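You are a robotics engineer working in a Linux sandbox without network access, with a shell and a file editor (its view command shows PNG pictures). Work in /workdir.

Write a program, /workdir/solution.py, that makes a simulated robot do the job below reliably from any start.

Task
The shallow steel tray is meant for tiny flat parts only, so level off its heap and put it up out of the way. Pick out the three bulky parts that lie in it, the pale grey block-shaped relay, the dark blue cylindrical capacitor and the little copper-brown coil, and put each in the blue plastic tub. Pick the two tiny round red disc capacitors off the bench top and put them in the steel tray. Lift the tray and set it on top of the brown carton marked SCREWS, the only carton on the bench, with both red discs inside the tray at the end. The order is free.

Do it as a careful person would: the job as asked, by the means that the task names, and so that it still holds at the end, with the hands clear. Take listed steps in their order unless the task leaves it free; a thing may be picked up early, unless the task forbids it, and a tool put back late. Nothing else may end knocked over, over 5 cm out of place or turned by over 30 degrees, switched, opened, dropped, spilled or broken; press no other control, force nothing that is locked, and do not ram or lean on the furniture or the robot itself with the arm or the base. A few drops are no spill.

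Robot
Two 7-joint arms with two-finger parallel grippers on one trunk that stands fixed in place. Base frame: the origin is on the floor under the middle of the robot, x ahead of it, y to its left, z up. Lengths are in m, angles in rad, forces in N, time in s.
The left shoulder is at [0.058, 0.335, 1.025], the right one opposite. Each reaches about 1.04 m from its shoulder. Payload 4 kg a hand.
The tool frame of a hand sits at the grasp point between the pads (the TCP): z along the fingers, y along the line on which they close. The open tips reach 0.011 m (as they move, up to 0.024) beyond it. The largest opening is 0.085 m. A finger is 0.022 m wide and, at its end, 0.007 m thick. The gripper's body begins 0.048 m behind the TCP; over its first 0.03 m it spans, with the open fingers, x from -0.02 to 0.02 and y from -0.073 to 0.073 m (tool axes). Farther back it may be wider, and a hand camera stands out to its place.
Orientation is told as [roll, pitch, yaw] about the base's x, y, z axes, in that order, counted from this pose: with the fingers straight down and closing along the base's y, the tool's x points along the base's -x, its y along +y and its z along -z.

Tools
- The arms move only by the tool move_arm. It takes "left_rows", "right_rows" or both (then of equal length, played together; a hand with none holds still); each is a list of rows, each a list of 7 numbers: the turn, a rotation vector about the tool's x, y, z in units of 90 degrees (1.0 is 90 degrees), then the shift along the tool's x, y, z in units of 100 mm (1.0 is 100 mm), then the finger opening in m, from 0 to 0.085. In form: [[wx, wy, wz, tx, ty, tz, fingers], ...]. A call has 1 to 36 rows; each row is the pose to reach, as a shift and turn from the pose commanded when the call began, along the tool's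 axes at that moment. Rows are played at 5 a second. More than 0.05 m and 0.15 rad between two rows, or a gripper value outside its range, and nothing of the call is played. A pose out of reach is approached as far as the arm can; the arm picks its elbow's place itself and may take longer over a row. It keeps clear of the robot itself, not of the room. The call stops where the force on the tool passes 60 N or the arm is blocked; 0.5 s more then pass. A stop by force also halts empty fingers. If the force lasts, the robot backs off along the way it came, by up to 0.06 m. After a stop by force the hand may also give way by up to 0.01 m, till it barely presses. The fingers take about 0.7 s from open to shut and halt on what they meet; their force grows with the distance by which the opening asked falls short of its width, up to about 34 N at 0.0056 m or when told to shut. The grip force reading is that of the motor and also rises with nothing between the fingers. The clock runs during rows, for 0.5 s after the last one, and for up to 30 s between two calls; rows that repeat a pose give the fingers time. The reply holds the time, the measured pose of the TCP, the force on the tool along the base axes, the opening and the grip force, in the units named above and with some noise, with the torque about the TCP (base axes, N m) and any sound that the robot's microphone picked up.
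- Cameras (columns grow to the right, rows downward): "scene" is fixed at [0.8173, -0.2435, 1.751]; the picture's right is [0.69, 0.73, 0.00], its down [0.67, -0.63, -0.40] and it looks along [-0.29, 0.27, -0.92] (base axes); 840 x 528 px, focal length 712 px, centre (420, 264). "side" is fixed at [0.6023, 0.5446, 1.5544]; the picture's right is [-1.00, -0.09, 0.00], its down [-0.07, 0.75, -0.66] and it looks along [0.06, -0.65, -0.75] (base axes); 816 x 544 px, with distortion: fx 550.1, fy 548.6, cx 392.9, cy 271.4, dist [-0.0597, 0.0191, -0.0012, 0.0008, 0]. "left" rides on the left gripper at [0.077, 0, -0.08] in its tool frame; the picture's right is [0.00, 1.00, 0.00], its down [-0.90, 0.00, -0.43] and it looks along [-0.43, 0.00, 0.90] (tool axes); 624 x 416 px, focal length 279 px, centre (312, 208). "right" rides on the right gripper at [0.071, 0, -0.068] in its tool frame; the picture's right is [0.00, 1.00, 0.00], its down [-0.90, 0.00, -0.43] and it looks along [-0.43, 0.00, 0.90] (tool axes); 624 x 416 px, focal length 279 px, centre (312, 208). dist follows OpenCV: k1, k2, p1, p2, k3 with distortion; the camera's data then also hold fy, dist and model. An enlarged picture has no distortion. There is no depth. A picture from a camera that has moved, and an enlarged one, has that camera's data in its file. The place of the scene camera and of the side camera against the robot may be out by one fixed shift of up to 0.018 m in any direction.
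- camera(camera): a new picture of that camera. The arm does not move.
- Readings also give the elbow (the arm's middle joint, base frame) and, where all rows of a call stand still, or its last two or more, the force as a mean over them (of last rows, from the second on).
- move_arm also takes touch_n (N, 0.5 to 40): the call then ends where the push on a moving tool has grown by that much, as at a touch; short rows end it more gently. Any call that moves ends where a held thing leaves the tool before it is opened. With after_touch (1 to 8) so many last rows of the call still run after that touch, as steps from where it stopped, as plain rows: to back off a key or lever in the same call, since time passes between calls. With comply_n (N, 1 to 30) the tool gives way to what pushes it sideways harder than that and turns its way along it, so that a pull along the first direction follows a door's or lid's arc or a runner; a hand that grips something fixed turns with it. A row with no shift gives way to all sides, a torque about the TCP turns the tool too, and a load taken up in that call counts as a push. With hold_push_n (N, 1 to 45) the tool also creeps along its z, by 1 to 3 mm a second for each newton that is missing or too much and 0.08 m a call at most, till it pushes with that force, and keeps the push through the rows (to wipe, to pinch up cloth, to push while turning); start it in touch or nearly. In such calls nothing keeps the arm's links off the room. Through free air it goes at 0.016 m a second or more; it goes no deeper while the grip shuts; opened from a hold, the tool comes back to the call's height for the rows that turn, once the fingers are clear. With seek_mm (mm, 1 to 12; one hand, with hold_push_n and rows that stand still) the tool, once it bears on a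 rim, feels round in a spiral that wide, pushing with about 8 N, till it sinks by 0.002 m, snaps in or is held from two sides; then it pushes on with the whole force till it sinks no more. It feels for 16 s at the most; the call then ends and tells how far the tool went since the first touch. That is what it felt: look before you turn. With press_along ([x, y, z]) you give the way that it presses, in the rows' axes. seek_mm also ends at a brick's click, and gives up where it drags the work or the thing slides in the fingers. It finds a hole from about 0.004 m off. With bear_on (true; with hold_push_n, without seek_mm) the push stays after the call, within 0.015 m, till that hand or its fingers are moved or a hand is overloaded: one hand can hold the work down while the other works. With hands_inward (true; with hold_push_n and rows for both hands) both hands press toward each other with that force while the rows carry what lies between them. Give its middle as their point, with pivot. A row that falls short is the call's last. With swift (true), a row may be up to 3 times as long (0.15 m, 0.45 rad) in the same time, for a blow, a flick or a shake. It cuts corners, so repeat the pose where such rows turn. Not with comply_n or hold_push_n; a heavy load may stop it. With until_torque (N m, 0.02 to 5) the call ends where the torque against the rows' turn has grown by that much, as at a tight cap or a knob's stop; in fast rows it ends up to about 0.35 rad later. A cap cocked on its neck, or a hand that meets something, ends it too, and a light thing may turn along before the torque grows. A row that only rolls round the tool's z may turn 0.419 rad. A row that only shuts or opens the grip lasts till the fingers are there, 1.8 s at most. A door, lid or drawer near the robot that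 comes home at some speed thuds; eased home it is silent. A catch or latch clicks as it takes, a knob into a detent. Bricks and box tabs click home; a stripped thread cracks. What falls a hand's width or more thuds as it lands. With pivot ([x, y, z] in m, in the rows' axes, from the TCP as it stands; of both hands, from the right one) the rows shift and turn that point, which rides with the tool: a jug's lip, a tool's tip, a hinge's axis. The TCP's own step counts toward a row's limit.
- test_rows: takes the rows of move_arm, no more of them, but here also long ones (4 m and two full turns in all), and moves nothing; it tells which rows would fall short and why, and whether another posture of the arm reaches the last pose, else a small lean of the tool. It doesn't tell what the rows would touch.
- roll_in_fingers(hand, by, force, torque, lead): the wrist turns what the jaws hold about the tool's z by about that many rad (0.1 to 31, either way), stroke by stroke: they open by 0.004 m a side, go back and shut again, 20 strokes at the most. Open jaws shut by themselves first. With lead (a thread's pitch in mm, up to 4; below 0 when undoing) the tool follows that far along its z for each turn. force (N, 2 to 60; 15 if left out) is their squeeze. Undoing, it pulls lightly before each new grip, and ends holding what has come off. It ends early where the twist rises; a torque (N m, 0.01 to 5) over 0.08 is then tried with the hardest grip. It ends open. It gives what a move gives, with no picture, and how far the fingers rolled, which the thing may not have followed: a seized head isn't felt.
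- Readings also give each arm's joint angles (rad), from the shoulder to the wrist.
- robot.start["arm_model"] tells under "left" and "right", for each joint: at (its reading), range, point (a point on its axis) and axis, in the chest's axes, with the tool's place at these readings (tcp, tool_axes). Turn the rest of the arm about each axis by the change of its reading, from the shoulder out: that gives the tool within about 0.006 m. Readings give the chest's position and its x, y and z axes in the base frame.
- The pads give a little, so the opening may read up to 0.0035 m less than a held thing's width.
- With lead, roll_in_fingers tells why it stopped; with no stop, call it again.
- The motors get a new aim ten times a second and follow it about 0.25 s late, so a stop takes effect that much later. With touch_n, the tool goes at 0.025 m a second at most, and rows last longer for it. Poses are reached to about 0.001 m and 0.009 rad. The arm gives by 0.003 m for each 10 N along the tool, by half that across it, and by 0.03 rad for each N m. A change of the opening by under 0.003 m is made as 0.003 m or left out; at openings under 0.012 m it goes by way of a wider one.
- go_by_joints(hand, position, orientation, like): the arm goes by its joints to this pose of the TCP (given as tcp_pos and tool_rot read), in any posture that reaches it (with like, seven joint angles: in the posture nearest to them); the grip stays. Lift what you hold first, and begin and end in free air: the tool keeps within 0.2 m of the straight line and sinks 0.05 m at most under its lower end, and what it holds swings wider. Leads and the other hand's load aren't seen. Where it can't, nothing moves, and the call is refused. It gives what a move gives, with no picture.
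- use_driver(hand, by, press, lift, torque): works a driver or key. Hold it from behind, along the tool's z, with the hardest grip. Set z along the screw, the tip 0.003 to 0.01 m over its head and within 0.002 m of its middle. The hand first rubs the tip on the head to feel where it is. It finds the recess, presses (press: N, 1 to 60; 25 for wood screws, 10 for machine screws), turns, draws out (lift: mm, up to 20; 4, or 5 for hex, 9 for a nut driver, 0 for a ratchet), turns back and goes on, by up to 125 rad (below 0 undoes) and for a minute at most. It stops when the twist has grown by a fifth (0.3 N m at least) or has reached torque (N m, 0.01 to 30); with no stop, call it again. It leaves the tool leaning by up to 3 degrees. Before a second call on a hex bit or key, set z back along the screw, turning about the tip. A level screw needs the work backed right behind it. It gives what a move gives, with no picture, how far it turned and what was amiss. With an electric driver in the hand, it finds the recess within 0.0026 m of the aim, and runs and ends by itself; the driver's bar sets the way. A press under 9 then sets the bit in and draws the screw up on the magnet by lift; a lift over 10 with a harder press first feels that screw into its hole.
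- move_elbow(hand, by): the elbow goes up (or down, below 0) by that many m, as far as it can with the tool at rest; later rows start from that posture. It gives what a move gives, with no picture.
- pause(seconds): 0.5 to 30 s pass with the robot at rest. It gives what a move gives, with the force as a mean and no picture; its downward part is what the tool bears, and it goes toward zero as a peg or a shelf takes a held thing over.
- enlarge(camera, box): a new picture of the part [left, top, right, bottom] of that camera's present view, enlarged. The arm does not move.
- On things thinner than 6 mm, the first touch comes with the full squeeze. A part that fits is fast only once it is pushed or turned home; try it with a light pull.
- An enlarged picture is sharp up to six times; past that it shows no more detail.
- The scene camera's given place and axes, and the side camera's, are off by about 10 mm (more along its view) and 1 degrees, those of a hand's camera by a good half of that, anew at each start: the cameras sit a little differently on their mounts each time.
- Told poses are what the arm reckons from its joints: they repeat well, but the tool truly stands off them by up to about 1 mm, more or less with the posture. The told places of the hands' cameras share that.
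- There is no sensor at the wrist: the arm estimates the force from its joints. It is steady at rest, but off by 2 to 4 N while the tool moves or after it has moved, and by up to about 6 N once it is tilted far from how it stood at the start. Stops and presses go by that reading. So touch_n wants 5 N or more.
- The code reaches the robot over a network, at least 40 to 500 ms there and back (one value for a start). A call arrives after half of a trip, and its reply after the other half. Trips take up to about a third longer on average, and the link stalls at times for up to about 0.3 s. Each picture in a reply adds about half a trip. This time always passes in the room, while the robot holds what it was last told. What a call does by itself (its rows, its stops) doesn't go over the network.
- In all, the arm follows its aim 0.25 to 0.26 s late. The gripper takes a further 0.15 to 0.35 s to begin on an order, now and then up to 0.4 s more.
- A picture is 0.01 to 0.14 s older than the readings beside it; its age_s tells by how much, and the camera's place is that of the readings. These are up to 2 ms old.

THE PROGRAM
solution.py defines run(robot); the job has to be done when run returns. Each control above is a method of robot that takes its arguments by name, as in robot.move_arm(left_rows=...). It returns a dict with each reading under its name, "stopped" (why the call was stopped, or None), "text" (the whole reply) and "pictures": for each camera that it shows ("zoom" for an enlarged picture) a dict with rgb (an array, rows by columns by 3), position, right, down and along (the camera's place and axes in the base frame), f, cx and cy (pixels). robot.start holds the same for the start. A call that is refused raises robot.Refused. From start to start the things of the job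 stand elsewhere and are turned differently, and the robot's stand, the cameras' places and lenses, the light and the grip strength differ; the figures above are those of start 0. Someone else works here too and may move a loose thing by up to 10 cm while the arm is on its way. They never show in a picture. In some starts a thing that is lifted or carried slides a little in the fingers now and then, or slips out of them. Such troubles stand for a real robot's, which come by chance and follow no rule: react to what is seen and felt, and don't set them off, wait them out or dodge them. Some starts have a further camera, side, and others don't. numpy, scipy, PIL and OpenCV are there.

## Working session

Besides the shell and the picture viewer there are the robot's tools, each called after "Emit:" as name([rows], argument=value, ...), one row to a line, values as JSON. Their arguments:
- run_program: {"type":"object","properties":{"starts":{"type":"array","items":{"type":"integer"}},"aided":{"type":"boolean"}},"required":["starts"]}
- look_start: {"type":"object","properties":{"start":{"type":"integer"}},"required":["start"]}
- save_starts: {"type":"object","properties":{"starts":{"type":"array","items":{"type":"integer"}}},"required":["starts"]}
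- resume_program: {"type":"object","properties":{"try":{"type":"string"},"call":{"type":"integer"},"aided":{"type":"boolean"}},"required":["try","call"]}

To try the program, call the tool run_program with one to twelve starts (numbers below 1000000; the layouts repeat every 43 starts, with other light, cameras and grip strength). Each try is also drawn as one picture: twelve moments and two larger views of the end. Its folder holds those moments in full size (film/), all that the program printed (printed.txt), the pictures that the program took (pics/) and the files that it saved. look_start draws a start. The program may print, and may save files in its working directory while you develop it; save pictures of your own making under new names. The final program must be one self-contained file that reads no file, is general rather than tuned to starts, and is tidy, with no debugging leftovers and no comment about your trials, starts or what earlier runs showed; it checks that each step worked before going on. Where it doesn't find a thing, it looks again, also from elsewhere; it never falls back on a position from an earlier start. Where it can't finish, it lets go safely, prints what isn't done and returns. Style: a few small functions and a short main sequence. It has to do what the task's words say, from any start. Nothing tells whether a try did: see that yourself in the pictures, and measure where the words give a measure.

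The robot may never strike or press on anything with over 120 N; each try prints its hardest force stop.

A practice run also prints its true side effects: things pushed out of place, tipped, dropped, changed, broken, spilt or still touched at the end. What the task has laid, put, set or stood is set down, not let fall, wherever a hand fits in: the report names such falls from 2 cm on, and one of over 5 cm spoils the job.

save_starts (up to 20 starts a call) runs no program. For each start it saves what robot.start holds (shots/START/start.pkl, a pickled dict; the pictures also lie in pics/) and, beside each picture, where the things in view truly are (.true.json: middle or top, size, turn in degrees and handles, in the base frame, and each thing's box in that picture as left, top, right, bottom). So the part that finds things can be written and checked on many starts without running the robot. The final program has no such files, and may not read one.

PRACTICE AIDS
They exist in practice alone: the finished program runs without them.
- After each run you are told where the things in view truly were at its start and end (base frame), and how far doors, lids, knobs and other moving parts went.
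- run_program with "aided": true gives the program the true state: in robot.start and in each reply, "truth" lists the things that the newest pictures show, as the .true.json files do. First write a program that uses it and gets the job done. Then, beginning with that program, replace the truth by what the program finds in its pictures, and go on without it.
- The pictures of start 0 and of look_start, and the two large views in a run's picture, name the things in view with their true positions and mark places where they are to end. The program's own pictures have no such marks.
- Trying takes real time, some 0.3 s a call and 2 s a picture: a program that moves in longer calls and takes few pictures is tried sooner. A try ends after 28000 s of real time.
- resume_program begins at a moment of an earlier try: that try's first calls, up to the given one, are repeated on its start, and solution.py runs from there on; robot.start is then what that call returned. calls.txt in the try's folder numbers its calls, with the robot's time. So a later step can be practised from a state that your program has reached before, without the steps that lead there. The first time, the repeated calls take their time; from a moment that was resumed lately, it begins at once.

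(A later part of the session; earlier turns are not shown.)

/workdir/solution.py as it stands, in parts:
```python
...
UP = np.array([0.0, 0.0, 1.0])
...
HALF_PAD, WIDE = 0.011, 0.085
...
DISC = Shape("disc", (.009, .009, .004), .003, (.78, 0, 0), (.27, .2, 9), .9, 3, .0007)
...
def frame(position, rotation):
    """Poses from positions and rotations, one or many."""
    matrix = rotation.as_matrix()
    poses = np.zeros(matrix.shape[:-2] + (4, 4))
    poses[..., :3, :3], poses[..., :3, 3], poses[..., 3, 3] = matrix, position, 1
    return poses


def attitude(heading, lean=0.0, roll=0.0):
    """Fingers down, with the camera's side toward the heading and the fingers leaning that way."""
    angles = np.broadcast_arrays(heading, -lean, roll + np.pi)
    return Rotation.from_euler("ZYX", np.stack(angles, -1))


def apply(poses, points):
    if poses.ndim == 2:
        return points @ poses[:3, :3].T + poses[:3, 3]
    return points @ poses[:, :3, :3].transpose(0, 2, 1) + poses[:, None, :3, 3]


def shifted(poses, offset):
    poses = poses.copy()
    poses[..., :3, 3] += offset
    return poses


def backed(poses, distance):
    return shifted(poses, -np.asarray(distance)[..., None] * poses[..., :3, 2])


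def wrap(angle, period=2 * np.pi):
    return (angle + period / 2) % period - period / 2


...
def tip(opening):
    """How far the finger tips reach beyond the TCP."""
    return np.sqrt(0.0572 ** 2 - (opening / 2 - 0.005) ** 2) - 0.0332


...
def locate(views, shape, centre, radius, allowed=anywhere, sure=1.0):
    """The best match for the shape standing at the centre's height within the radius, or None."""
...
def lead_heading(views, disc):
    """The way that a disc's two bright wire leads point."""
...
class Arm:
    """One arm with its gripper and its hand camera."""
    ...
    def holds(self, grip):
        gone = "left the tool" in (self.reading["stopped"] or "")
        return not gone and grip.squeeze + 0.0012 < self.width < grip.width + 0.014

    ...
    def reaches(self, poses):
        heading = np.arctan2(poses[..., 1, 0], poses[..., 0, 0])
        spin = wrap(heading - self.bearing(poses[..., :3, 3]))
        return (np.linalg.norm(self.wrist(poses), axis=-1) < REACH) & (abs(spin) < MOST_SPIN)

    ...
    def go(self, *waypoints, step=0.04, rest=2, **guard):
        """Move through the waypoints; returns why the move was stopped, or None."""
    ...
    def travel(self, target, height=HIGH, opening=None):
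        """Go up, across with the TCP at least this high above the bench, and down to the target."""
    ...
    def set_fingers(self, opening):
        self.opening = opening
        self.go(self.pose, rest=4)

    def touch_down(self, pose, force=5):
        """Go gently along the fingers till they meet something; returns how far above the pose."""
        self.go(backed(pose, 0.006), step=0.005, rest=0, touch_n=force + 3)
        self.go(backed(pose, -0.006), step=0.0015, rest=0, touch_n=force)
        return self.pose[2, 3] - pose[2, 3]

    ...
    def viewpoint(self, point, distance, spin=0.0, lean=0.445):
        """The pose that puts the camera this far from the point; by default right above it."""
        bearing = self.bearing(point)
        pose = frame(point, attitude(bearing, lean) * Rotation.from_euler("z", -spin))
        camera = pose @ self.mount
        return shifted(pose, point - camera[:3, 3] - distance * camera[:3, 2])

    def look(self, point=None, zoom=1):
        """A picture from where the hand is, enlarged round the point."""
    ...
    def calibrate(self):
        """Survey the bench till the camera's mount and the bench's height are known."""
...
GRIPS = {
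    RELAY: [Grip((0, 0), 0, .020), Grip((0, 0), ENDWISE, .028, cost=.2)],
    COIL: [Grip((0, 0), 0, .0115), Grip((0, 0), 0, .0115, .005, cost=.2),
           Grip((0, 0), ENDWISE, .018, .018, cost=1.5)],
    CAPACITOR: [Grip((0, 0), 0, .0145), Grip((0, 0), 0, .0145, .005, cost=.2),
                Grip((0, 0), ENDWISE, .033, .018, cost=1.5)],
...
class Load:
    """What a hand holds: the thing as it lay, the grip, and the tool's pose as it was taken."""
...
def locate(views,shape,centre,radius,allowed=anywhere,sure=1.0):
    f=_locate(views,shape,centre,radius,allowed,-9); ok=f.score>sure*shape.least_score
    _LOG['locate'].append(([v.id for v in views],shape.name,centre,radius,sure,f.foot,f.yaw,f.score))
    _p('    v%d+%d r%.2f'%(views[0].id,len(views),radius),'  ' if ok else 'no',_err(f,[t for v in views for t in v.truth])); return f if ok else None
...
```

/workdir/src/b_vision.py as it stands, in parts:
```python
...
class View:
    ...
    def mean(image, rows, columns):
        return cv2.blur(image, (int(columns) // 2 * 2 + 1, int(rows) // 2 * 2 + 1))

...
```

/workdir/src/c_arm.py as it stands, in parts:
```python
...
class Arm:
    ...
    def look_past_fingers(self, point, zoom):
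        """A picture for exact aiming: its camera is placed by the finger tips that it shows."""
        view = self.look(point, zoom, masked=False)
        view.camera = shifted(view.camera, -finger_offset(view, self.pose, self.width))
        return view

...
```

```bash
cd /workdir && cat > x22.py <<'E'


def lab(robot,choose,count,home=(.716,.316),last=(.712,.323)):
    import time
    warnings.simplefilter("ignore")
    arm=Arm(robot,'left'); f=open('out.txt','w'); arm.calibrate()
    rng=np.random.default_rng(int(abs(arm.calibration[0][0])*1e9)%100000)
    home=np.r_[home,arm.bench]; S={'T':None,'yaw':0,'tilt':0}; last=np.r_[last,arm.bench]
    cam=robot.enlarge
    class R:
        def __getattr__(s,k): return getattr(robot,k)
        def enlarge(s,**k):
            o=cam(**k); S['T']=[t for t in o.get('truth',[]) if t['name']=='disc capacitor' and t['size'][0]>.0165 and np.hypot(*(t['centre']-home)[:2])<.07]
            if S['T']: S['yaw']=np.radians(S['T'][0]['yaw']); S['tilt']=S['T'][0]['tilt']
            return o
    arm.robot=R()
    def refind(p):
        for k in range(2):
            arm.travel(arm.viewpoint(p,.22),.06,WIDE)
            v=[arm.look(p,3 if k<1 else 1.5)]; d=locate(v,DISC,p,.03+.04*k,sure=.8)
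            if d and S['T']: return replace(d,yaw=lead_heading(v,d) if 0 else S['yaw'])
    def see(d,r=.008):
        v=[arm.look_past_fingers(d.foot,3)]; s=locate(v,DISC,d.foot,r,sure=.5)
        return s and replace(s,yaw=S['yaw'])
    d=refind(last); t0=time.time()
    for n in range(count):
        if d is None: print('disc gone',file=f,flush=True); break
        def pose(d):
            h=d.yaw+np.radians(t['rel']); u=np.array([np.cos(h),np.sin(h),0])
            p=frame(apply(d.pose,np.array([t['spot'],0,0])),attitude(h,np.radians(t['lean'])))
            p=shifted(p,HALF_PAD*p[:3,0]-t['along']*.001*u-tip(t['op'])*p[:3,2]); return p
        for _ in range(500):
            t=choose(rng); p=pose(d)
            if abs(wrap(d.yaw+np.radians(t['rel'])))<1.6 and arm.reaches(p): break
        grip=replace(GRIPS[DISC][-1 if t['spot'] else 2],squeeze=t['sq'])
        arm.travel(backed(p,.05),.06,t['op']); s=see(d,.02)
        if not s: d=refind(d.foot); continue
        d=s; p=pose(d); tilt0=S['tilt']
        T=arm.touch_down(p); s=see(replace(d,foot=d.foot+T*UP))
        if not s or T>.003:
            print(n,'bad touch',round(T*1000,1),t,file=f,flush=True); arm.go(backed(arm.pose,.045),step=.02); d=refind(d.foot); continue
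        sc=s.score; e1=(s.foot-d.foot)@Rotation.from_euler('z',d.yaw+np.radians(t['rel'])).as_matrix()*1000; dy=np.degrees(wrap(s.yaw-d.yaw))
        p=shifted(p,s.foot-d.foot); arm.go(p); arm.go(backed(arm.pose,-.0005))
        e2=(arm.pose-p)[:3,3]@Rotation.from_euler('z',d.yaw+np.radians(t['rel'])).as_matrix()*1000
        F=arm.reading['left_force'][2]
        if t.get('pre'): arm.set_fingers(t['pre'])
        arm.set_fingers(t['sq']); w=arm.width; g=arm.reading['left_grip_force']; res='miss'; w2=g2=0
        if arm.holds(grip):
            q=arm.pose; arm.load=Load(s,grip,q); res='lift'
            arm.go(shifted(q,.012*UP),step=.005)
            if arm.load: res='shake'; arm.go(shifted(q,(-.06,0,.012)),shifted(q,(0,0,.012)),step=.03)
            for _ in range(50):
                turn=rng.uniform(-1.4,1.4)-wrap(d.yaw+np.radians(t['rel']))
                q2=frame(home,Rotation.from_euler('z',turn))@frame(-d.foot,Rotation.identity())@q
                if arm.reaches(q2): break
            if arm.load: arm.go(shifted(q2,.012*UP),step=.02)
            if arm.load: res='OK'; w2=arm.width; g2=arm.reading['left_grip_force']; arm.go(shifted(q2,.0005*UP),step=.003)
        arm.load=None; arm.set_fingers(t['op']); arm.go(backed(arm.pose,.05),step=.02)
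        d2=(see(replace(d,foot=home),.02) if res=='OK' else see(d,.025)) or refind(d.foot)
        o=dict(t,res=res,T=round(T*1000,1),e1=e1[:2].round(1).tolist(),e2=e2.round(1).tolist(),dy=round(dy),sc=round(float(sc),2),F=F,w=round(w*1000,1),g=g,w2=round(w2*1000,1),g2=g2,tilt=tilt0,tilt2=S['tilt'],
               mv=d2 and round(float(np.linalg.norm(d2.foot-(home if res=='OK' else d.foot))*1000),1),turn=d2 and round(np.degrees(wrap(d2.yaw-d.yaw-(turn if res=='OK' else 0)))),at=d.foot[:2].round(3).tolist(),time=round(time.time()-t0))
        print(n,repr(o).replace('np.float64',''),file=f,flush=True); d=d2
    print(' '*2500)
E
cat > /tmp/t.py <<'E'
def choose(rng):
    rel=int(rng.choice([0,15,30,45,55,90,90,125,135,150,165,180])*rng.choice([-1,1])); lean=int(rng.choice([10,18,26,34,42]))
    if abs(rel)==90: return dict(rel=rel+int(rng.choice([0,0,-5,5])),lean=min(lean,34),along=round(rng.uniform(0,3.5),1),spot=.004,op=.024,sq=.012)
    return dict(rel=rel,lean=lean,along=round(rng.uniform(-1.2,2.2),1),spot=0,op=.022 if 20<abs(rel)<90 else .0155,sq=.006)
def run(robot): lab(robot,choose,55)
E
cat src/[a-d]_*.py x22.py /tmp/t.py > solution.py; python3 -m py_compile solution.py
```

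```text
(no output)
```

Emit:
run_program(starts=[3,46,89,132,175,218,261,304], aided=true)

```text
start 3: the program ran to its end; ended at 1531 s after 826 calls; force stops 0; side effects: none; picture: runs/022_start3/film.png
truly, at the start (base frame, m): relay middle [0.72, -0.01, 0.775], turned 180.0 degrees; blue parts tub middle [0.708, -0.122, 0.78], turned -176.0 degrees; capacitor middle [0.642, -0.006, 0.771], turned -90.0 degrees; choke coil middle [0.684, -0.012, 0.77], turned 180.0 degrees; disc capacitor middle [0.67, 0.409, 0.763], turned -139.0 degrees; parts tray middle [0.68, -0.01, 0.77], turned 175.0 degrees; disc capacitor middle [0.714, 0.32, 0.762], turned -70.0 degrees; spares box middle [0.701, -0.262, 0.805], turned -87.0 degrees; far socket switch middle [0.523, 0.345, 0.798], turned to -10.0 degrees (shut -10.0, open 10.0); black plug adapter middle [0.514, 0.401, 0.812], turned -120.0 degrees; middle socket switch middle [0.546, 0.383, 0.798], turned to -10.0 degrees (shut -10.0, open 10.0); heat sink middle [0.574, 0.284, 0.775], turned -130.0 degrees; orange iron plug middle [0.54, 0.434, 0.808], turned -120.0 degrees; extension board middle [0.529, 0.392, 0.778], turned -120.0 degrees; near socket switch middle [0.567, 0.419, 0.798], turned to -10.0 degrees (shut -10.0, open 10.0); soldering iron middle [0.571, 0.349, 0.773], turned -123.0 degrees
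truly, at the end (base frame, m): relay middle [0.72, -0.01, 0.775], turned 180.0 degrees; blue parts tub middle [0.708, -0.122, 0.78], turned -176.0 degrees; capacitor middle [0.642, -0.006, 0.771], turned -90.0 degrees; choke coil middle [0.684, -0.012, 0.77], turned 180.0 degrees; disc capacitor middle [0.67, 0.409, 0.763], turned -139.0 degrees; parts tray middle [0.68, -0.01, 0.77], turned 175.0 degrees; disc capacitor middle [0.72, 0.318, 0.762], turned 18.0 degrees; spares box middle [0.701, -0.262, 0.805], turned -87.0 degrees; diode middle [0.717, 0.289, 0.761], turned -170.0 degrees; black jumper wire middle [0.672, 0.308, 0.761]; disc capacitor middle [0.698, 0.344, 0.762], turned -110.0 degrees; screw middle [0.724, 0.26, 0.762], turned 40.0 degrees; disc capacitor middle [0.717, 0.349, 0.762], turned -171.0 degrees; resistor middle [0.675, 0.348, 0.761], turned -100.0 degrees; red slider middle [0.654, 0.353, 0.774], slid to 0.0 (shut 0.0, open 0.012); screw middle [0.741, 0.339, 0.762], turned 107.0 degrees
truly, parts that move: far socket switch turns from -10 (shut) to 10 (open) degrees: -10 at the start, -10 to -10 on the way, -10 at the end; middle socket switch turns from -10 (shut) to 10 (open) degrees: -10 at the start, -10 to -10 on the way, -10 at the end; near socket switch turns from -10 (shut) to 10 (open) degrees: -10 at the start, -10 to -10 on the way, -10 at the end; tester switch turns from -10 (shut) to 10 (open) degrees: -10 at the start, -10 to -10 on the way, -10 at the end; red slider slides from 0 (shut) to 12 (open) mm: -0 at the start, -0 to -0 on the way, 0 at the end; sprung battery contact slides from 0 (shut) to 4 (open) mm: -0 at the start, -0 to -0 on the way, -0 at the end; black test button slides from 0 (shut) to 1 (open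) mm: -0 at the start, -0 to -0 on the way, -0 at the end

start 46: the program ran to its end; ended at 497 s after 323 calls; force stops 0; side effects: disc cap was pushed out of place; picture: runs/022_start46/film.png
truly, at the start (base frame, m): relay middle [0.72, -0.01, 0.775], turned -180.0 degrees; blue parts tub middle [0.708, -0.122, 0.78], turned -176.0 degrees; capacitor middle [0.642, -0.006, 0.771], turned -90.0 degrees; choke coil middle [0.684, -0.012, 0.77], turned -180.0 degrees; disc capacitor middle [0.67, 0.409, 0.763], turned -139.0 degrees; parts tray middle [0.68, -0.01, 0.77], turned 175.0 degrees; disc capacitor middle [0.713, 0.32, 0.762], turned -69.0 degrees; spares box middle [0.701, -0.262, 0.805], turned -87.0 degrees; far socket switch middle [0.523, 0.345, 0.798], turned to -10.0 degrees (shut -10.0, open 10.0); black plug adapter middle [0.514, 0.401, 0.812], turned -120.0 degrees; iron rest middle [0.565, 0.12, 0.782], turned -92.0 degrees; heat sink middle [0.574, 0.284, 0.775], turned -130.0 degrees; middle socket switch middle [0.545, 0.383, 0.798], turned to -10.0 degrees (shut -10.0, open 10.0); extension board middle [0.528, 0.393, 0.778], turned -120.0 degrees; orange iron plug middle [0.54, 0.434, 0.808], turned -120.0 degrees; near socket switch middle [0.566, 0.419, 0.798], turned to -10.0 degrees (shut -10.0, open 10.0)
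truly, at the end (base frame, m): relay middle [0.72, -0.01, 0.775], turned -180.0 degrees; blue parts tub middle [0.708, -0.122, 0.78], turned -176.0 degrees; capacitor middle [0.642, -0.006, 0.771], turned -90.0 degrees; choke coil middle [0.684, -0.012, 0.77], turned -180.0 degrees; disc capacitor middle [0.67, 0.409, 0.763], turned -139.0 degrees; parts tray middle [0.68, -0.01, 0.77], turned 175.0 degrees; disc capacitor middle [0.649, 0.234, 0.763], turned -168.0 degrees; spares box middle [0.701, -0.262, 0.805], turned -87.0 degrees; heat sink middle [0.574, 0.284, 0.775], turned -130.0 degrees; screw middle [0.623, 0.315, 0.762], turned 130.0 degrees; black jumper wire middle [0.672, 0.308, 0.761]; diode middle [0.621, 0.331, 0.761], turned -60.0 degrees; red slider middle [0.655, 0.354, 0.774], slid to -0.0 (shut 0.0, open 0.012); screw middle [0.623, 0.346, 0.762], turned 60.0 degrees; slide switch middle [0.654, 0.352, 0.765], turned -94.0 degrees; resistor middle [0.675, 0.348, 0.761], turned -100.0 degrees
truly, parts that move: far socket switch turns from -10 (shut) to 10 (open) degrees: -10 at the start, -10 to -10 on the way, -10 at the end; middle socket switch turns from -10 (shut) to 10 (open) degrees: -10 at the start, -10 to -10 on the way, -10 at the end; near socket switch turns from -10 (shut) to 10 (open) degrees: -10 at the start, -10 to -10 on the way, -10 at the end; tester switch turns from -10 (shut) to 10 (open) degrees: -10 at the start, -10 to -10 on the way, -10 at the end; red slider slides from 0 (shut) to 12 (open) mm: -0 at the start, -0 to -0 on the way, -0 at the end; sprung battery contact slides from 0 (shut) to 4 (open) mm: -0 at the start, -0 to -0 on the way, -0 at the end; black test button slides from 0 (shut) to 1 (open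) mm: -0 at the start, -0 to -0 on the way, -0 at the end

start 89: the program ran to its end; ended at 1189 s after 744 calls; force stops 0; side effects: screw tipped; diode was pushed out of place; screw was pushed out of place; picture: runs/022_start89/film.png
truly, at the start (base frame, m): relay middle [0.72, -0.01, 0.775], turned 180.0 degrees; blue parts tub middle [0.708, -0.122, 0.78], turned -176.0 degrees; capacitor middle [0.642, -0.006, 0.771], turned -90.0 degrees; choke coil middle [0.684, -0.012, 0.77], turned 180.0 degrees; disc capacitor middle [0.67, 0.409, 0.763], turned -139.0 degrees; parts tray middle [0.68, -0.01, 0.77], turned 175.0 degrees; disc capacitor middle [0.714, 0.32, 0.762], turned -70.0 degrees; spares box middle [0.701, -0.262, 0.805], turned -87.0 degrees; far socket switch middle [0.523, 0.345, 0.798], turned to -10.0 degrees (shut -10.0, open 10.0); black plug adapter middle [0.514, 0.401, 0.812], turned -120.0 degrees; iron rest middle [0.565, 0.12, 0.782], turned -92.0 degrees; heat sink middle [0.574, 0.284, 0.775], turned -130.0 degrees; middle socket switch middle [0.546, 0.383, 0.798], turned to -10.0 degrees (shut -10.0, open 10.0); orange iron plug middle [0.54, 0.434, 0.808], turned -120.0 degrees; extension board middle [0.529, 0.392, 0.778], turned -120.0 degrees; near socket switch middle [0.567, 0.419, 0.798], turned to -10.0 degrees (shut -10.0, open 10.0)
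truly, at the end (base frame, m): relay middle [0.72, -0.01, 0.775], turned 180.0 degrees; blue parts tub middle [0.708, -0.122, 0.78], turned -176.0 degrees; capacitor middle [0.642, -0.006, 0.771], turned -90.0 degrees; choke coil middle [0.684, -0.012, 0.77], turned 180.0 degrees; disc capacitor middle [0.669, 0.407, 0.763], turned -125.0 degrees; parts tray middle [0.68, -0.01, 0.77], turned 175.0 degrees; disc capacitor middle [0.647, 0.26, 0.762], turned -5.0 degrees; spares box middle [0.701, -0.262, 0.805], turned -87.0 degrees; heat sink middle [0.574, 0.284, 0.775], turned -130.0 degrees; screw middle [0.624, 0.315, 0.762], turned 127.0 degrees; black jumper wire middle [0.675, 0.312, 0.761]; screw middle [0.712, 0.259, 0.762], turned -17.0 degrees; diode middle [0.621, 0.331, 0.761], turned -60.0 degrees; screw middle [0.624, 0.345, 0.762], turned 60.0 degrees; red slider middle [0.655, 0.353, 0.774], slid to 0.0 (shut 0.0, open 0.012); slide switch middle [0.653, 0.351, 0.765], turned -94.0 degrees
truly, parts that move: far socket switch turns from -10 (shut) to 10 (open) degrees: -10 at the start, -10 to -10 on the way, -10 at the end; middle socket switch turns from -10 (shut) to 10 (open) degrees: -10 at the start, -10 to -10 on the way, -10 at the end; near socket switch turns from -10 (shut) to 10 (open) degrees: -10 at the start, -10 to -10 on the way, -10 at the end; tester switch turns from -10 (shut) to 10 (open) degrees: -10 at the start, -10 to -10 on the way, -10 at the end; sprung battery contact slides from 0 (shut) to 4 (open) mm: -0 at the start, -0 to -0 on the way, -0 at the end; black test button slides from 0 (shut) to 1 (open) mm: -0 at the start, -0 to -0 on the way, -0 at the end; red slider slides from 0 (shut) to 12 (open) mm: -0 at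 the start, -0 to -0 on the way, 0 at the end

start 132: the program ran to its end; ended at 1119 s after 746 calls; force stops 0; side effects: screw tipped; screw was pushed out of place; disc cap was pushed out of place; picture: runs/022_start132/film.png
truly, at the start (base frame, m): relay middle [0.72, -0.01, 0.775], turned 180.0 degrees; blue parts tub middle [0.708, -0.122, 0.78], turned -176.0 degrees; capacitor middle [0.642, -0.006, 0.771], turned -90.0 degrees; choke coil middle [0.684, -0.012, 0.77], turned 180.0 degrees; disc capacitor middle [0.67, 0.409, 0.763], turned -139.0 degrees; parts tray middle [0.68, -0.01, 0.77], turned 175.0 degrees; disc capacitor middle [0.714, 0.32, 0.762], turned -70.0 degrees; spares box middle [0.701, -0.262, 0.805], turned -87.0 degrees; black plug adapter middle [0.514, 0.401, 0.812], turned -120.0 degrees; far socket switch middle [0.523, 0.345, 0.798], turned to -10.0 degrees (shut -10.0, open 10.0); middle socket switch middle [0.546, 0.383, 0.798], turned to -10.0 degrees (shut -10.0, open 10.0); orange iron plug middle [0.54, 0.434, 0.808], turned -120.0 degrees; extension board middle [0.529, 0.392, 0.778], turned -120.0 degrees; near socket switch middle [0.567, 0.419, 0.798], turned to -10.0 degrees (shut -10.0, open 10.0); heat sink middle [0.574, 0.284, 0.775], turned -130.0 degrees; soldering iron middle [0.571, 0.349, 0.773], turned -123.0 degrees
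truly, at the end (base frame, m): relay middle [0.72, -0.01, 0.775], turned 180.0 degrees; blue parts tub middle [0.708, -0.122, 0.78], turned -176.0 degrees; capacitor middle [0.642, -0.006, 0.771], turned -90.0 degrees; choke coil middle [0.684, -0.012, 0.77], turned 180.0 degrees; disc capacitor middle [0.67, 0.409, 0.763], turned -139.0 degrees; parts tray middle [0.68, -0.01, 0.77], turned 175.0 degrees; disc capacitor middle [0.716, 0.326, 0.762], turned 76.0 degrees; spares box middle [0.701, -0.262, 0.805], turned -87.0 degrees; diode middle [0.721, 0.29, 0.761], turned -168.0 degrees; disc capacitor middle [0.694, 0.338, 0.762], turned 178.0 degrees; black jumper wire middle [0.672, 0.308, 0.761]; screw middle [0.76, 0.29, 0.762], turned 26.0 degrees; screw middle [0.723, 0.257, 0.762], turned 40.0 degrees; screw middle [0.748, 0.338, 0.762], turned 125.0 degrees; disc capacitor middle [0.763, 0.322, 0.762], turned 130.0 degrees; disc capacitor middle [0.743, 0.347, 0.762], turned 177.0 degrees
truly, parts that move: far socket switch turns from -10 (shut) to 10 (open) degrees: -10 at the start, -10 to -10 on the way, -10 at the end; middle socket switch turns from -10 (shut) to 10 (open) degrees: -10 at the start, -10 to -10 on the way, -10 at the end; near socket switch turns from -10 (shut) to 10 (open) degrees: -10 at the start, -10 to -10 on the way, -10 at the end; tester switch turns from -10 (shut) to 10 (open) degrees: -10 at the start, -10 to -10 on the way, -10 at the end; sprung battery contact slides from 0 (shut) to 4 (open) mm: -0 at the start, -0 to -0 on the way, -0 at the end; black test button slides from 0 (shut) to 1 (open) mm: -0 at the start, -0 to -0 on the way, -0 at the end; red slider slides from 0 (shut) to 12 (open) mm: -0 at the start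, -0 to -0 on the way, -0 at the end

start 175: the program ran to its end; ended at 1288 s after 807 calls; force stops 0; side effects: screw tipped; screw was pushed out of place; picture: runs/022_start175/film.png
truly, at the start (base frame, m): relay middle [0.72, -0.01, 0.775], turned 180.0 degrees; blue parts tub middle [0.708, -0.122, 0.78], turned -176.0 degrees; capacitor middle [0.642, -0.006, 0.771], turned -90.0 degrees; choke coil middle [0.684, -0.012, 0.77], turned 180.0 degrees; disc capacitor middle [0.67, 0.409, 0.763], turned -139.0 degrees; parts tray middle [0.68, -0.01, 0.77], turned 175.0 degrees; disc capacitor middle [0.714, 0.32, 0.762], turned -70.0 degrees; spares box middle [0.701, -0.262, 0.805], turned -87.0 degrees; iron rest middle [0.565, 0.12, 0.782], turned -92.0 degrees; far socket switch middle [0.523, 0.345, 0.798], turned to -10.0 degrees (shut -10.0, open 10.0); black plug adapter middle [0.514, 0.401, 0.812], turned -120.0 degrees; heat sink middle [0.574, 0.284, 0.775], turned -130.0 degrees; middle socket switch middle [0.546, 0.383, 0.798], turned to -10.0 degrees (shut -10.0, open 10.0); extension board middle [0.529, 0.392, 0.778], turned -120.0 degrees; orange iron plug middle [0.54, 0.434, 0.808], turned -120.0 degrees; AV line tester middle [0.68, 0.15, 0.777], turned -176.0 degrees
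truly, at the end (base frame, m): relay middle [0.72, -0.01, 0.775], turned 180.0 degrees; blue parts tub middle [0.708, -0.122, 0.78], turned -176.0 degrees; capacitor middle [0.642, -0.006, 0.771], turned -90.0 degrees; choke coil middle [0.684, -0.012, 0.77], turned 180.0 degrees; disc capacitor middle [0.67, 0.409, 0.763], turned -139.0 degrees; parts tray middle [0.68, -0.01, 0.77], turned 175.0 degrees; disc capacitor middle [0.722, 0.326, 0.762], turned 13.0 degrees; spares box middle [0.701, -0.262, 0.805], turned -87.0 degrees; black jumper wire middle [0.672, 0.308, 0.761]; diode middle [0.717, 0.289, 0.761], turned -170.0 degrees; disc capacitor middle [0.695, 0.346, 0.762], turned -101.0 degrees; resistor middle [0.675, 0.348, 0.761], turned -100.0 degrees; screw middle [0.724, 0.26, 0.762], turned 40.0 degrees; disc capacitor middle [0.715, 0.349, 0.762], turned -171.0 degrees; red slider middle [0.645, 0.354, 0.774], slid to 0.0 (shut 0.0, open 0.012); slide switch middle [0.644, 0.352, 0.765], turned -99.0 degrees
truly, parts that move: far socket switch turns from -10 (shut) to 10 (open) degrees: -10 at the start, -10 to -10 on the way, -10 at the end; middle socket switch turns from -10 (shut) to 10 (open) degrees: -10 at the start, -10 to -10 on the way, -10 at the end; tester switch turns from -10 (shut) to 10 (open) degrees: -10 at the start, -10 to -10 on the way, -10 at the end; sprung battery contact slides from 0 (shut) to 4 (open) mm: -0 at the start, -0 to -0 on the way, -0 at the end; black test button slides from 0 (shut) to 1 (open) mm: -0 at the start, -0 to -0 on the way, -0 at the end; red slider slides from 0 (shut) to 12 (open) mm: -0 at the start, -0 to -0 on the way, 0 at the end

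start 218: the program ran to its end; ended at 665 s after 413 calls; force stops 0; side effects: screw tipped; screw tipped; disc cap tipped; screw was pushed out of place; disc cap was pushed out of place; disc cap was pushed out of place; picture: runs/022_start218/film.png
truly, at the start (base frame, m): relay middle [0.72, -0.01, 0.775], turned 180.0 degrees; blue parts tub middle [0.708, -0.122, 0.78], turned -176.0 degrees; capacitor middle [0.642, -0.006, 0.771], turned -90.0 degrees; choke coil middle [0.684, -0.012, 0.77], turned 180.0 degrees; disc capacitor middle [0.67, 0.409, 0.763], turned -139.0 degrees; parts tray middle [0.68, -0.01, 0.77], turned 175.0 degrees; disc capacitor middle [0.714, 0.32, 0.762], turned -70.0 degrees; spares box middle [0.701, -0.262, 0.805], turned -87.0 degrees; black plug adapter middle [0.514, 0.401, 0.812], turned -120.0 degrees; far socket switch middle [0.523, 0.345, 0.798], turned to -10.0 degrees (shut -10.0, open 10.0); middle socket switch middle [0.546, 0.383, 0.798], turned to -10.0 degrees (shut -10.0, open 10.0); orange iron plug middle [0.54, 0.434, 0.808], turned -120.0 degrees; extension board middle [0.529, 0.392, 0.778], turned -120.0 degrees; heat sink middle [0.574, 0.284, 0.775], turned -130.0 degrees; near socket switch middle [0.567, 0.419, 0.798], turned to -10.0 degrees (shut -10.0, open 10.0); soldering iron middle [0.571, 0.349, 0.773], turned -123.0 degrees
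truly, at the end (base frame, m): relay middle [0.72, -0.01, 0.775], turned 180.0 degrees; blue parts tub middle [0.708, -0.122, 0.78], turned -176.0 degrees; capacitor middle [0.642, -0.006, 0.771], turned -90.0 degrees; choke coil middle [0.684, -0.012, 0.77], turned 180.0 degrees; disc capacitor middle [0.67, 0.41, 0.763], turned -143.0 degrees; parts tray middle [0.68, -0.01, 0.77], turned 175.0 degrees; disc capacitor middle [0.699, 0.336, 0.762], turned -109.0 degrees; spares box middle [0.701, -0.262, 0.805], turned -87.0 degrees; heat sink middle [0.574, 0.284, 0.775], turned -130.0 degrees; screw middle [0.623, 0.315, 0.762], turned 130.0 degrees; black jumper wire middle [0.671, 0.309, 0.761]; diode middle [0.621, 0.331, 0.761], turned -60.0 degrees; screw middle [0.624, 0.345, 0.762], turned 60.0 degrees; red slider middle [0.655, 0.353, 0.774], slid to 0.0 (shut 0.0, open 0.012); slide switch middle [0.654, 0.351, 0.765], turned -94.0 degrees; far socket switch middle [0.523, 0.345, 0.798], turned to -10.0 degrees (shut -10.0, open 10.0)
truly, parts that move: far socket switch turns from -10 (shut) to 10 (open) degrees: -10 at the start, -10 to -10 on the way, -10 at the end; middle socket switch turns from -10 (shut) to 10 (open) degrees: -10 at the start, -10 to -10 on the way, -10 at the end; near socket switch turns from -10 (shut) to 10 (open) degrees: -10 at the start, -10 to -10 on the way, -10 at the end; tester switch turns from -10 (shut) to 10 (open) degrees: -10 at the start, -10 to -10 on the way, -10 at the end; sprung battery contact slides from 0 (shut) to 4 (open) mm: -0 at the start, -0 to -0 on the way, -0 at the end; black test button slides from 0 (shut) to 1 (open) mm: -0 at the start, -0 to -0 on the way, -0 at the end; red slider slides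 from 0 (shut) to 12 (open) mm: -0 at the start, -0 to -0 on the way, 0 at the end

start 261: the program ran to its end; ended at 296 s after 174 calls; force stops 0; side effects: disc cap was pushed out of place; picture: runs/022_start261/film.png
truly, at the start (base frame, m): relay middle [0.72, -0.01, 0.775], turned -180.0 degrees; blue parts tub middle [0.708, -0.122, 0.78], turned -176.0 degrees; capacitor middle [0.642, -0.006, 0.771], turned -90.0 degrees; choke coil middle [0.684, -0.012, 0.77], turned -180.0 degrees; disc capacitor middle [0.67, 0.409, 0.763], turned -139.0 degrees; parts tray middle [0.68, -0.01, 0.77], turned 175.0 degrees; disc capacitor middle [0.713, 0.32, 0.762], turned -69.0 degrees; spares box middle [0.701, -0.262, 0.805], turned -87.0 degrees; black plug adapter middle [0.514, 0.401, 0.812], turned -120.0 degrees; far socket switch middle [0.523, 0.345, 0.798], turned to -10.0 degrees (shut -10.0, open 10.0); middle socket switch middle [0.545, 0.383, 0.798], turned to -10.0 degrees (shut -10.0, open 10.0); orange iron plug middle [0.54, 0.434, 0.808], turned -120.0 degrees; heat sink middle [0.574, 0.284, 0.775], turned -130.0 degrees; extension board middle [0.528, 0.393, 0.778], turned -120.0 degrees; near socket switch middle [0.566, 0.419, 0.798], turned to -10.0 degrees (shut -10.0, open 10.0); soldering iron middle [0.571, 0.35, 0.773], turned -123.0 degrees
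truly, at the end (base frame, m): relay middle [0.72, -0.01, 0.775], turned -180.0 degrees; blue parts tub middle [0.708, -0.122, 0.78], turned -176.0 degrees; capacitor middle [0.642, -0.006, 0.771], turned -90.0 degrees; choke coil middle [0.684, -0.012, 0.77], turned -180.0 degrees; disc capacitor middle [0.669, 0.411, 0.763], turned -146.0 degrees; parts tray middle [0.68, -0.01, 0.77], turned 175.0 degrees; disc capacitor middle [0.676, 0.207, 0.762], turned -49.0 degrees; spares box middle [0.701, -0.262, 0.805], turned -87.0 degrees; screw middle [0.623, 0.315, 0.762], turned 130.0 degrees; red slider middle [0.655, 0.354, 0.774], slid to -0.0 (shut 0.0, open 0.012); diode middle [0.621, 0.331, 0.761], turned -60.0 degrees; heat sink middle [0.574, 0.284, 0.775], turned -130.0 degrees; black jumper wire middle [0.678, 0.309, 0.761]; screw middle [0.623, 0.346, 0.762], turned 60.0 degrees; slide switch middle [0.654, 0.352, 0.765], turned -94.0 degrees; resistor middle [0.676, 0.348, 0.761], turned -98.0 degrees
truly, parts that move: far socket switch turns from -10 (shut) to 10 (open) degrees: -10 at the start, -10 to -10 on the way, -10 at the end; middle socket switch turns from -10 (shut) to 10 (open) degrees: -10 at the start, -10 to -10 on the way, -10 at the end; near socket switch turns from -10 (shut) to 10 (open) degrees: -10 at the start, -10 to -10 on the way, -10 at the end; tester switch turns from -10 (shut) to 10 (open) degrees: -10 at the start, -10 to -10 on the way, -10 at the end; red slider slides from 0 (shut) to 12 (open) mm: -0 at the start, -0 to -0 on the way, -0 at the end; sprung battery contact slides from 0 (shut) to 4 (open) mm: -0 at the start, -0 to -0 on the way, -0 at the end; black test button slides from 0 (shut) to 1 (open)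 mm: -0 at the start, -0 to -0 on the way, -0 at the end

start 304: the program ran to its end; ended at 73 s after 54 calls; force stops 0; side effects: none; picture: runs/022_start304/film.png
truly, at the start (base frame, m): relay middle [0.72, -0.01, 0.775], turned 180.0 degrees; blue parts tub middle [0.708, -0.122, 0.78], turned -176.0 degrees; capacitor middle [0.642, -0.006, 0.771], turned -90.0 degrees; choke coil middle [0.684, -0.012, 0.77], turned 180.0 degrees; disc capacitor middle [0.67, 0.409, 0.763], turned -139.0 degrees; parts tray middle [0.68, -0.01, 0.77], turned 175.0 degrees; disc capacitor middle [0.714, 0.32, 0.762], turned -70.0 degrees; spares box middle [0.701, -0.262, 0.805], turned -87.0 degrees; iron rest middle [0.565, 0.12, 0.782], turned -92.0 degrees; far socket switch middle [0.523, 0.345, 0.798], turned to -10.0 degrees (shut -10.0, open 10.0); black plug adapter middle [0.514, 0.401, 0.812], turned -120.0 degrees; heat sink middle [0.574, 0.284, 0.775], turned -130.0 degrees; middle socket switch middle [0.546, 0.383, 0.798], turned to -10.0 degrees (shut -10.0, open 10.0); extension board middle [0.529, 0.392, 0.778], turned -120.0 degrees; AV line tester middle [0.68, 0.15, 0.777], turned -176.0 degrees; orange iron plug middle [0.54, 0.434, 0.808], turned -120.0 degrees
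truly, at the end (base frame, m): relay middle [0.72, -0.01, 0.775], turned 180.0 degrees; blue parts tub middle [0.708, -0.122, 0.78], turned -176.0 degrees; capacitor middle [0.642, -0.006, 0.771], turned -90.0 degrees; choke coil middle [0.684, -0.012, 0.77], turned 180.0 degrees; disc capacitor middle [0.67, 0.409, 0.763], turned -139.0 degrees; parts tray middle [0.68, -0.01, 0.77], turned 175.0 degrees; disc capacitor middle [0.633, 0.306, 0.762], turned 172.0 degrees; spares box middle [0.701, -0.262, 0.805], turned -87.0 degrees; red slider middle [0.655, 0.353, 0.774], slid to -0.0 (shut 0.0, open 0.012); slide switch middle [0.654, 0.351, 0.765], turned -94.0 degrees; resistor middle [0.675, 0.348, 0.761], turned -100.0 degrees; disc capacitor middle [0.699, 0.342, 0.762], turned -113.0 degrees; screw middle [0.624, 0.345, 0.762], turned 60.0 degrees; black jumper wire middle [0.672, 0.308, 0.761]; silver capacitor middle [0.629, 0.388, 0.767], turned -150.0 degrees; diode middle [0.621, 0.331, 0.761], turned -60.0 degrees
truly, parts that move: far socket switch turns from -10 (shut) to 10 (open) degrees: -10 at the start, -10 to -10 on the way, -10 at the end; middle socket switch turns from -10 (shut) to 10 (open) degrees: -10 at the start, -10 to -10 on the way, -10 at the end; tester switch turns from -10 (shut) to 10 (open) degrees: -10 at the start, -10 to -10 on the way, -10 at the end; red slider slides from 0 (shut) to 12 (open) mm: -0 at the start, -0 to -0 on the way, -0 at the end; sprung battery contact slides from 0 (shut) to 4 (open) mm: -0 at the start, -0 to -0 on the way, -0 at the end; black test button slides from 0 (shut) to 1 (open) mm: -0 at the start, -0 to -0 on the way, -0 at the end
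```

```bash
cd /workdir && cat > xr.py <<'E'
import sys,glob,collections,numpy as np
R=[]
for a in sys.argv[1:]:
  for f in sorted(glob.glob(f'runs/{a}_*/out.txt')):
    bad=0
    for l in open(f):
        if "'res'" in l: R.append(dict(eval(l[l.index('{'):]),run=f[5:-8]))
        else: bad+=1
    print(f,'bad',bad,end='; ')
print(len(R))
G=collections.defaultdict(list)
for r in R:
    rel=abs(r['rel']); G[90 if 80<rel<100 else rel,r['lean']].append(r)
for k in sorted(G):
    print('%3d l%2d'%k,*['%s%.1f%s%s'%({'OK':'+','miss':'M','lift':'L','shake':'S'}[r['res']],r['along']+0*r['e2'][0],'' if k[0]!=90 or abs(r['rel'])==90 else 's','' if r['res']=='OK' else '(%s)'%(r['mv'] and int(r['mv']))) for r in sorted(G[k],key=lambda r:r['along'])])
for k in('e1','e2'): A=np.array([r[k] for r in R]); print(k,A.mean(0).round(2),A.std(0).round(2))
print('sc',np.percentile([r['sc'] for r in R],[0,5,50]),'T',np.percentile([r['T'] for r in R],[5,50,95]))
E
python3 xr.py 022 | sed 's/+-/+ -/g'
```

```text
runs/022_start132/out.txt bad 10; runs/022_start175/out.txt bad 0; runs/022_start218/out.txt bad 6; runs/022_start261/out.txt bad 2; runs/022_start3/out.txt bad 0; runs/022_start304/out.txt bad 2; runs/022_start46/out.txt bad 3; runs/022_start89/out.txt bad 4; 264
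  0 l10 + -1.1 + -0.7 M-0.3(0) +0.0 +0.0 +0.5 +1.8 +1.8
  0 l18 + -0.9 M-0.5(2) +0.8 +2.0
  0 l26 + -0.7 + -0.5 +0.5 +0.6 M2.1(3) M2.1(9) +2.1
  0 l34 + -0.8 + -0.8 + -0.3 L-0.2(1) +0.1 +0.2 +0.5 M0.7(0) M2.1(5) M2.2(5) M2.2(1)
  0 l42 + -0.7 +0.2 M0.9(9)
 15 l10 M-0.7(14) L-0.3(5) M-0.3(1) M0.2(2) M0.2(2) M0.2(2) M0.5(2) M0.6(2) +1.3 +1.8 M2.1(9)
 15 l18 L-1.1(1) M-1.1(2) M-0.2(3) M0.1(2) +0.6 +0.9 L0.9(0) +1.1
 15 l26 M-1.1(4) + -0.8 + -0.6 + -0.1 L0.1(1) +0.2 +0.3 M0.7(5) L0.7(3) M1.6(5)
 15 l34 + -1.0 + -1.0 M-0.7(2) + -0.4 M-0.1(0) +0.3 M0.5(4) M0.6(2) M0.8(22) +1.0 M1.1(7) L1.9(1)
 15 l42 M0.4(0) M0.7(3) M1.3(5) M1.5(2)
 30 l18 M-1.1(3) M-1.0(3) L-0.7(3) M-0.6(15) L-0.5(3) M0.0(0) M1.8(5) M1.9(5)
 30 l26 L-1.1(4) M-0.1(7) M0.0(2) M0.5(3) L1.4(1) L1.6(1) L2.0(1) M2.1(1) L2.2(3)
 30 l34 M0.3(6) M1.3(2) M1.7(5) M1.9(16) M2.0(12) M2.2(8)
 30 l42 + -1.2 S-1.0(21) S-0.0(23) M0.3(23) M0.3(3) M1.4(2) M1.4(1) M1.5(1) +1.8
 45 l10 M-0.7(2) + -0.6 M-0.4(27) M-0.1(5) L0.3(0) M0.4(24) +0.9 M1.8(6)
 45 l18 M-0.9(25) M-0.8(2) M0.9(3) M2.1(27)
 45 l26 M-0.4(5) M0.3(3) L0.7(3) L1.0(4) M1.3(4) M1.8(4) M2.2(7)
 45 l34 L-1.2(4) + -0.9 M0.4(3) L0.7(3) M1.4(5) M1.5(6) M1.5(2) M1.6(3)
 45 l42 + -1.0 M-0.8(24) M-0.5(6) M-0.1(20) M0.1(3) M0.1(19) M1.3(9) M1.6(None)
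 55 l10 M-0.9(4) M-0.2(1) L0.1(6) M0.3(3) M0.6(24) M0.7(7) L2.1(1) M2.1(2)
 55 l18 M-1.1(8) M1.5(2) M1.5(1)
 55 l26 M-1.0(8) M0.3(8) M1.7(5) M1.9(11)
 55 l34 L-1.2(3) L-0.8(4) M1.0(4) M1.6(4) M1.7(5)
 55 l42 M0.1(12) M1.3(4) M1.6(4)
 90 l10 M0.5s(2) +0.9 +2.2 +2.8 S2.8s(24) +3.2s
 90 l18 S0.4s(58) +1.7 +1.8 +2.2 +2.8 +3.3s M3.4(4)
 90 l26 +0.3s M0.5(1) L0.7(12) +0.7 +2.5 M3.1(2) L3.1(2) M3.2(3)
 90 l34 M0.2(4) +0.5s +0.5 M0.6s(0) +1.0 M1.5s(3) M1.9s(5) M1.9s(4) +2.1s M2.5s(23) L3.0s(1) M3.0s(4) L3.0(6) L3.1s(1) M3.3s(4)
125 l10 M-0.2(4) M0.6(21) M0.9(12) +1.7 M1.8(14) M1.9(3)
125 l18 M-1.0(26)
125 l26 M-0.6(21) M0.5(11) M1.1(21)
125 l34 M-1.0(24) +0.1 M1.7(10)
125 l42 + -0.6 + -0.0 M0.3(9) M1.7(4)
135 l10 M-0.9(3) +0.1 +0.9
135 l18 M-0.4(0) +0.1 S0.5(22)
135 l26 + -0.2 +1.0
135 l34 + -0.5
135 l42 + -0.4 M0.2(1) M2.0(2)
150 l10 M-0.2(8) +1.9
150 l18 M1.1(6)
150 l26 + -0.7 M0.1(0) M0.7(0) +1.2 S1.4(8)
150 l34 + -0.6 M-0.2(1) M-0.1(8)
150 l42 + -0.8 + -0.7
165 l10 M-0.1(3) +0.4
165 l18 M-0.2(13) M0.3(0) +0.4 +1.5 S1.6(10)
165 l26 + -0.8
165 l34 + -0.7
165 l42 S-0.7(19) +0.6
180 l10 M-1.1(12) + -0.5
180 l34 +1.1 M1.3(6) +1.5 L2.2(7)
180 l42 S1.8(25)
e1 [ 0.29 -0.02] [0.81 1.09]
e2 [-0.2  -0.03 -0.06] [0.49 0.44 0.22]
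sc [0.46 0.57 1.29] T [-1.1    0.2    2.585]
```

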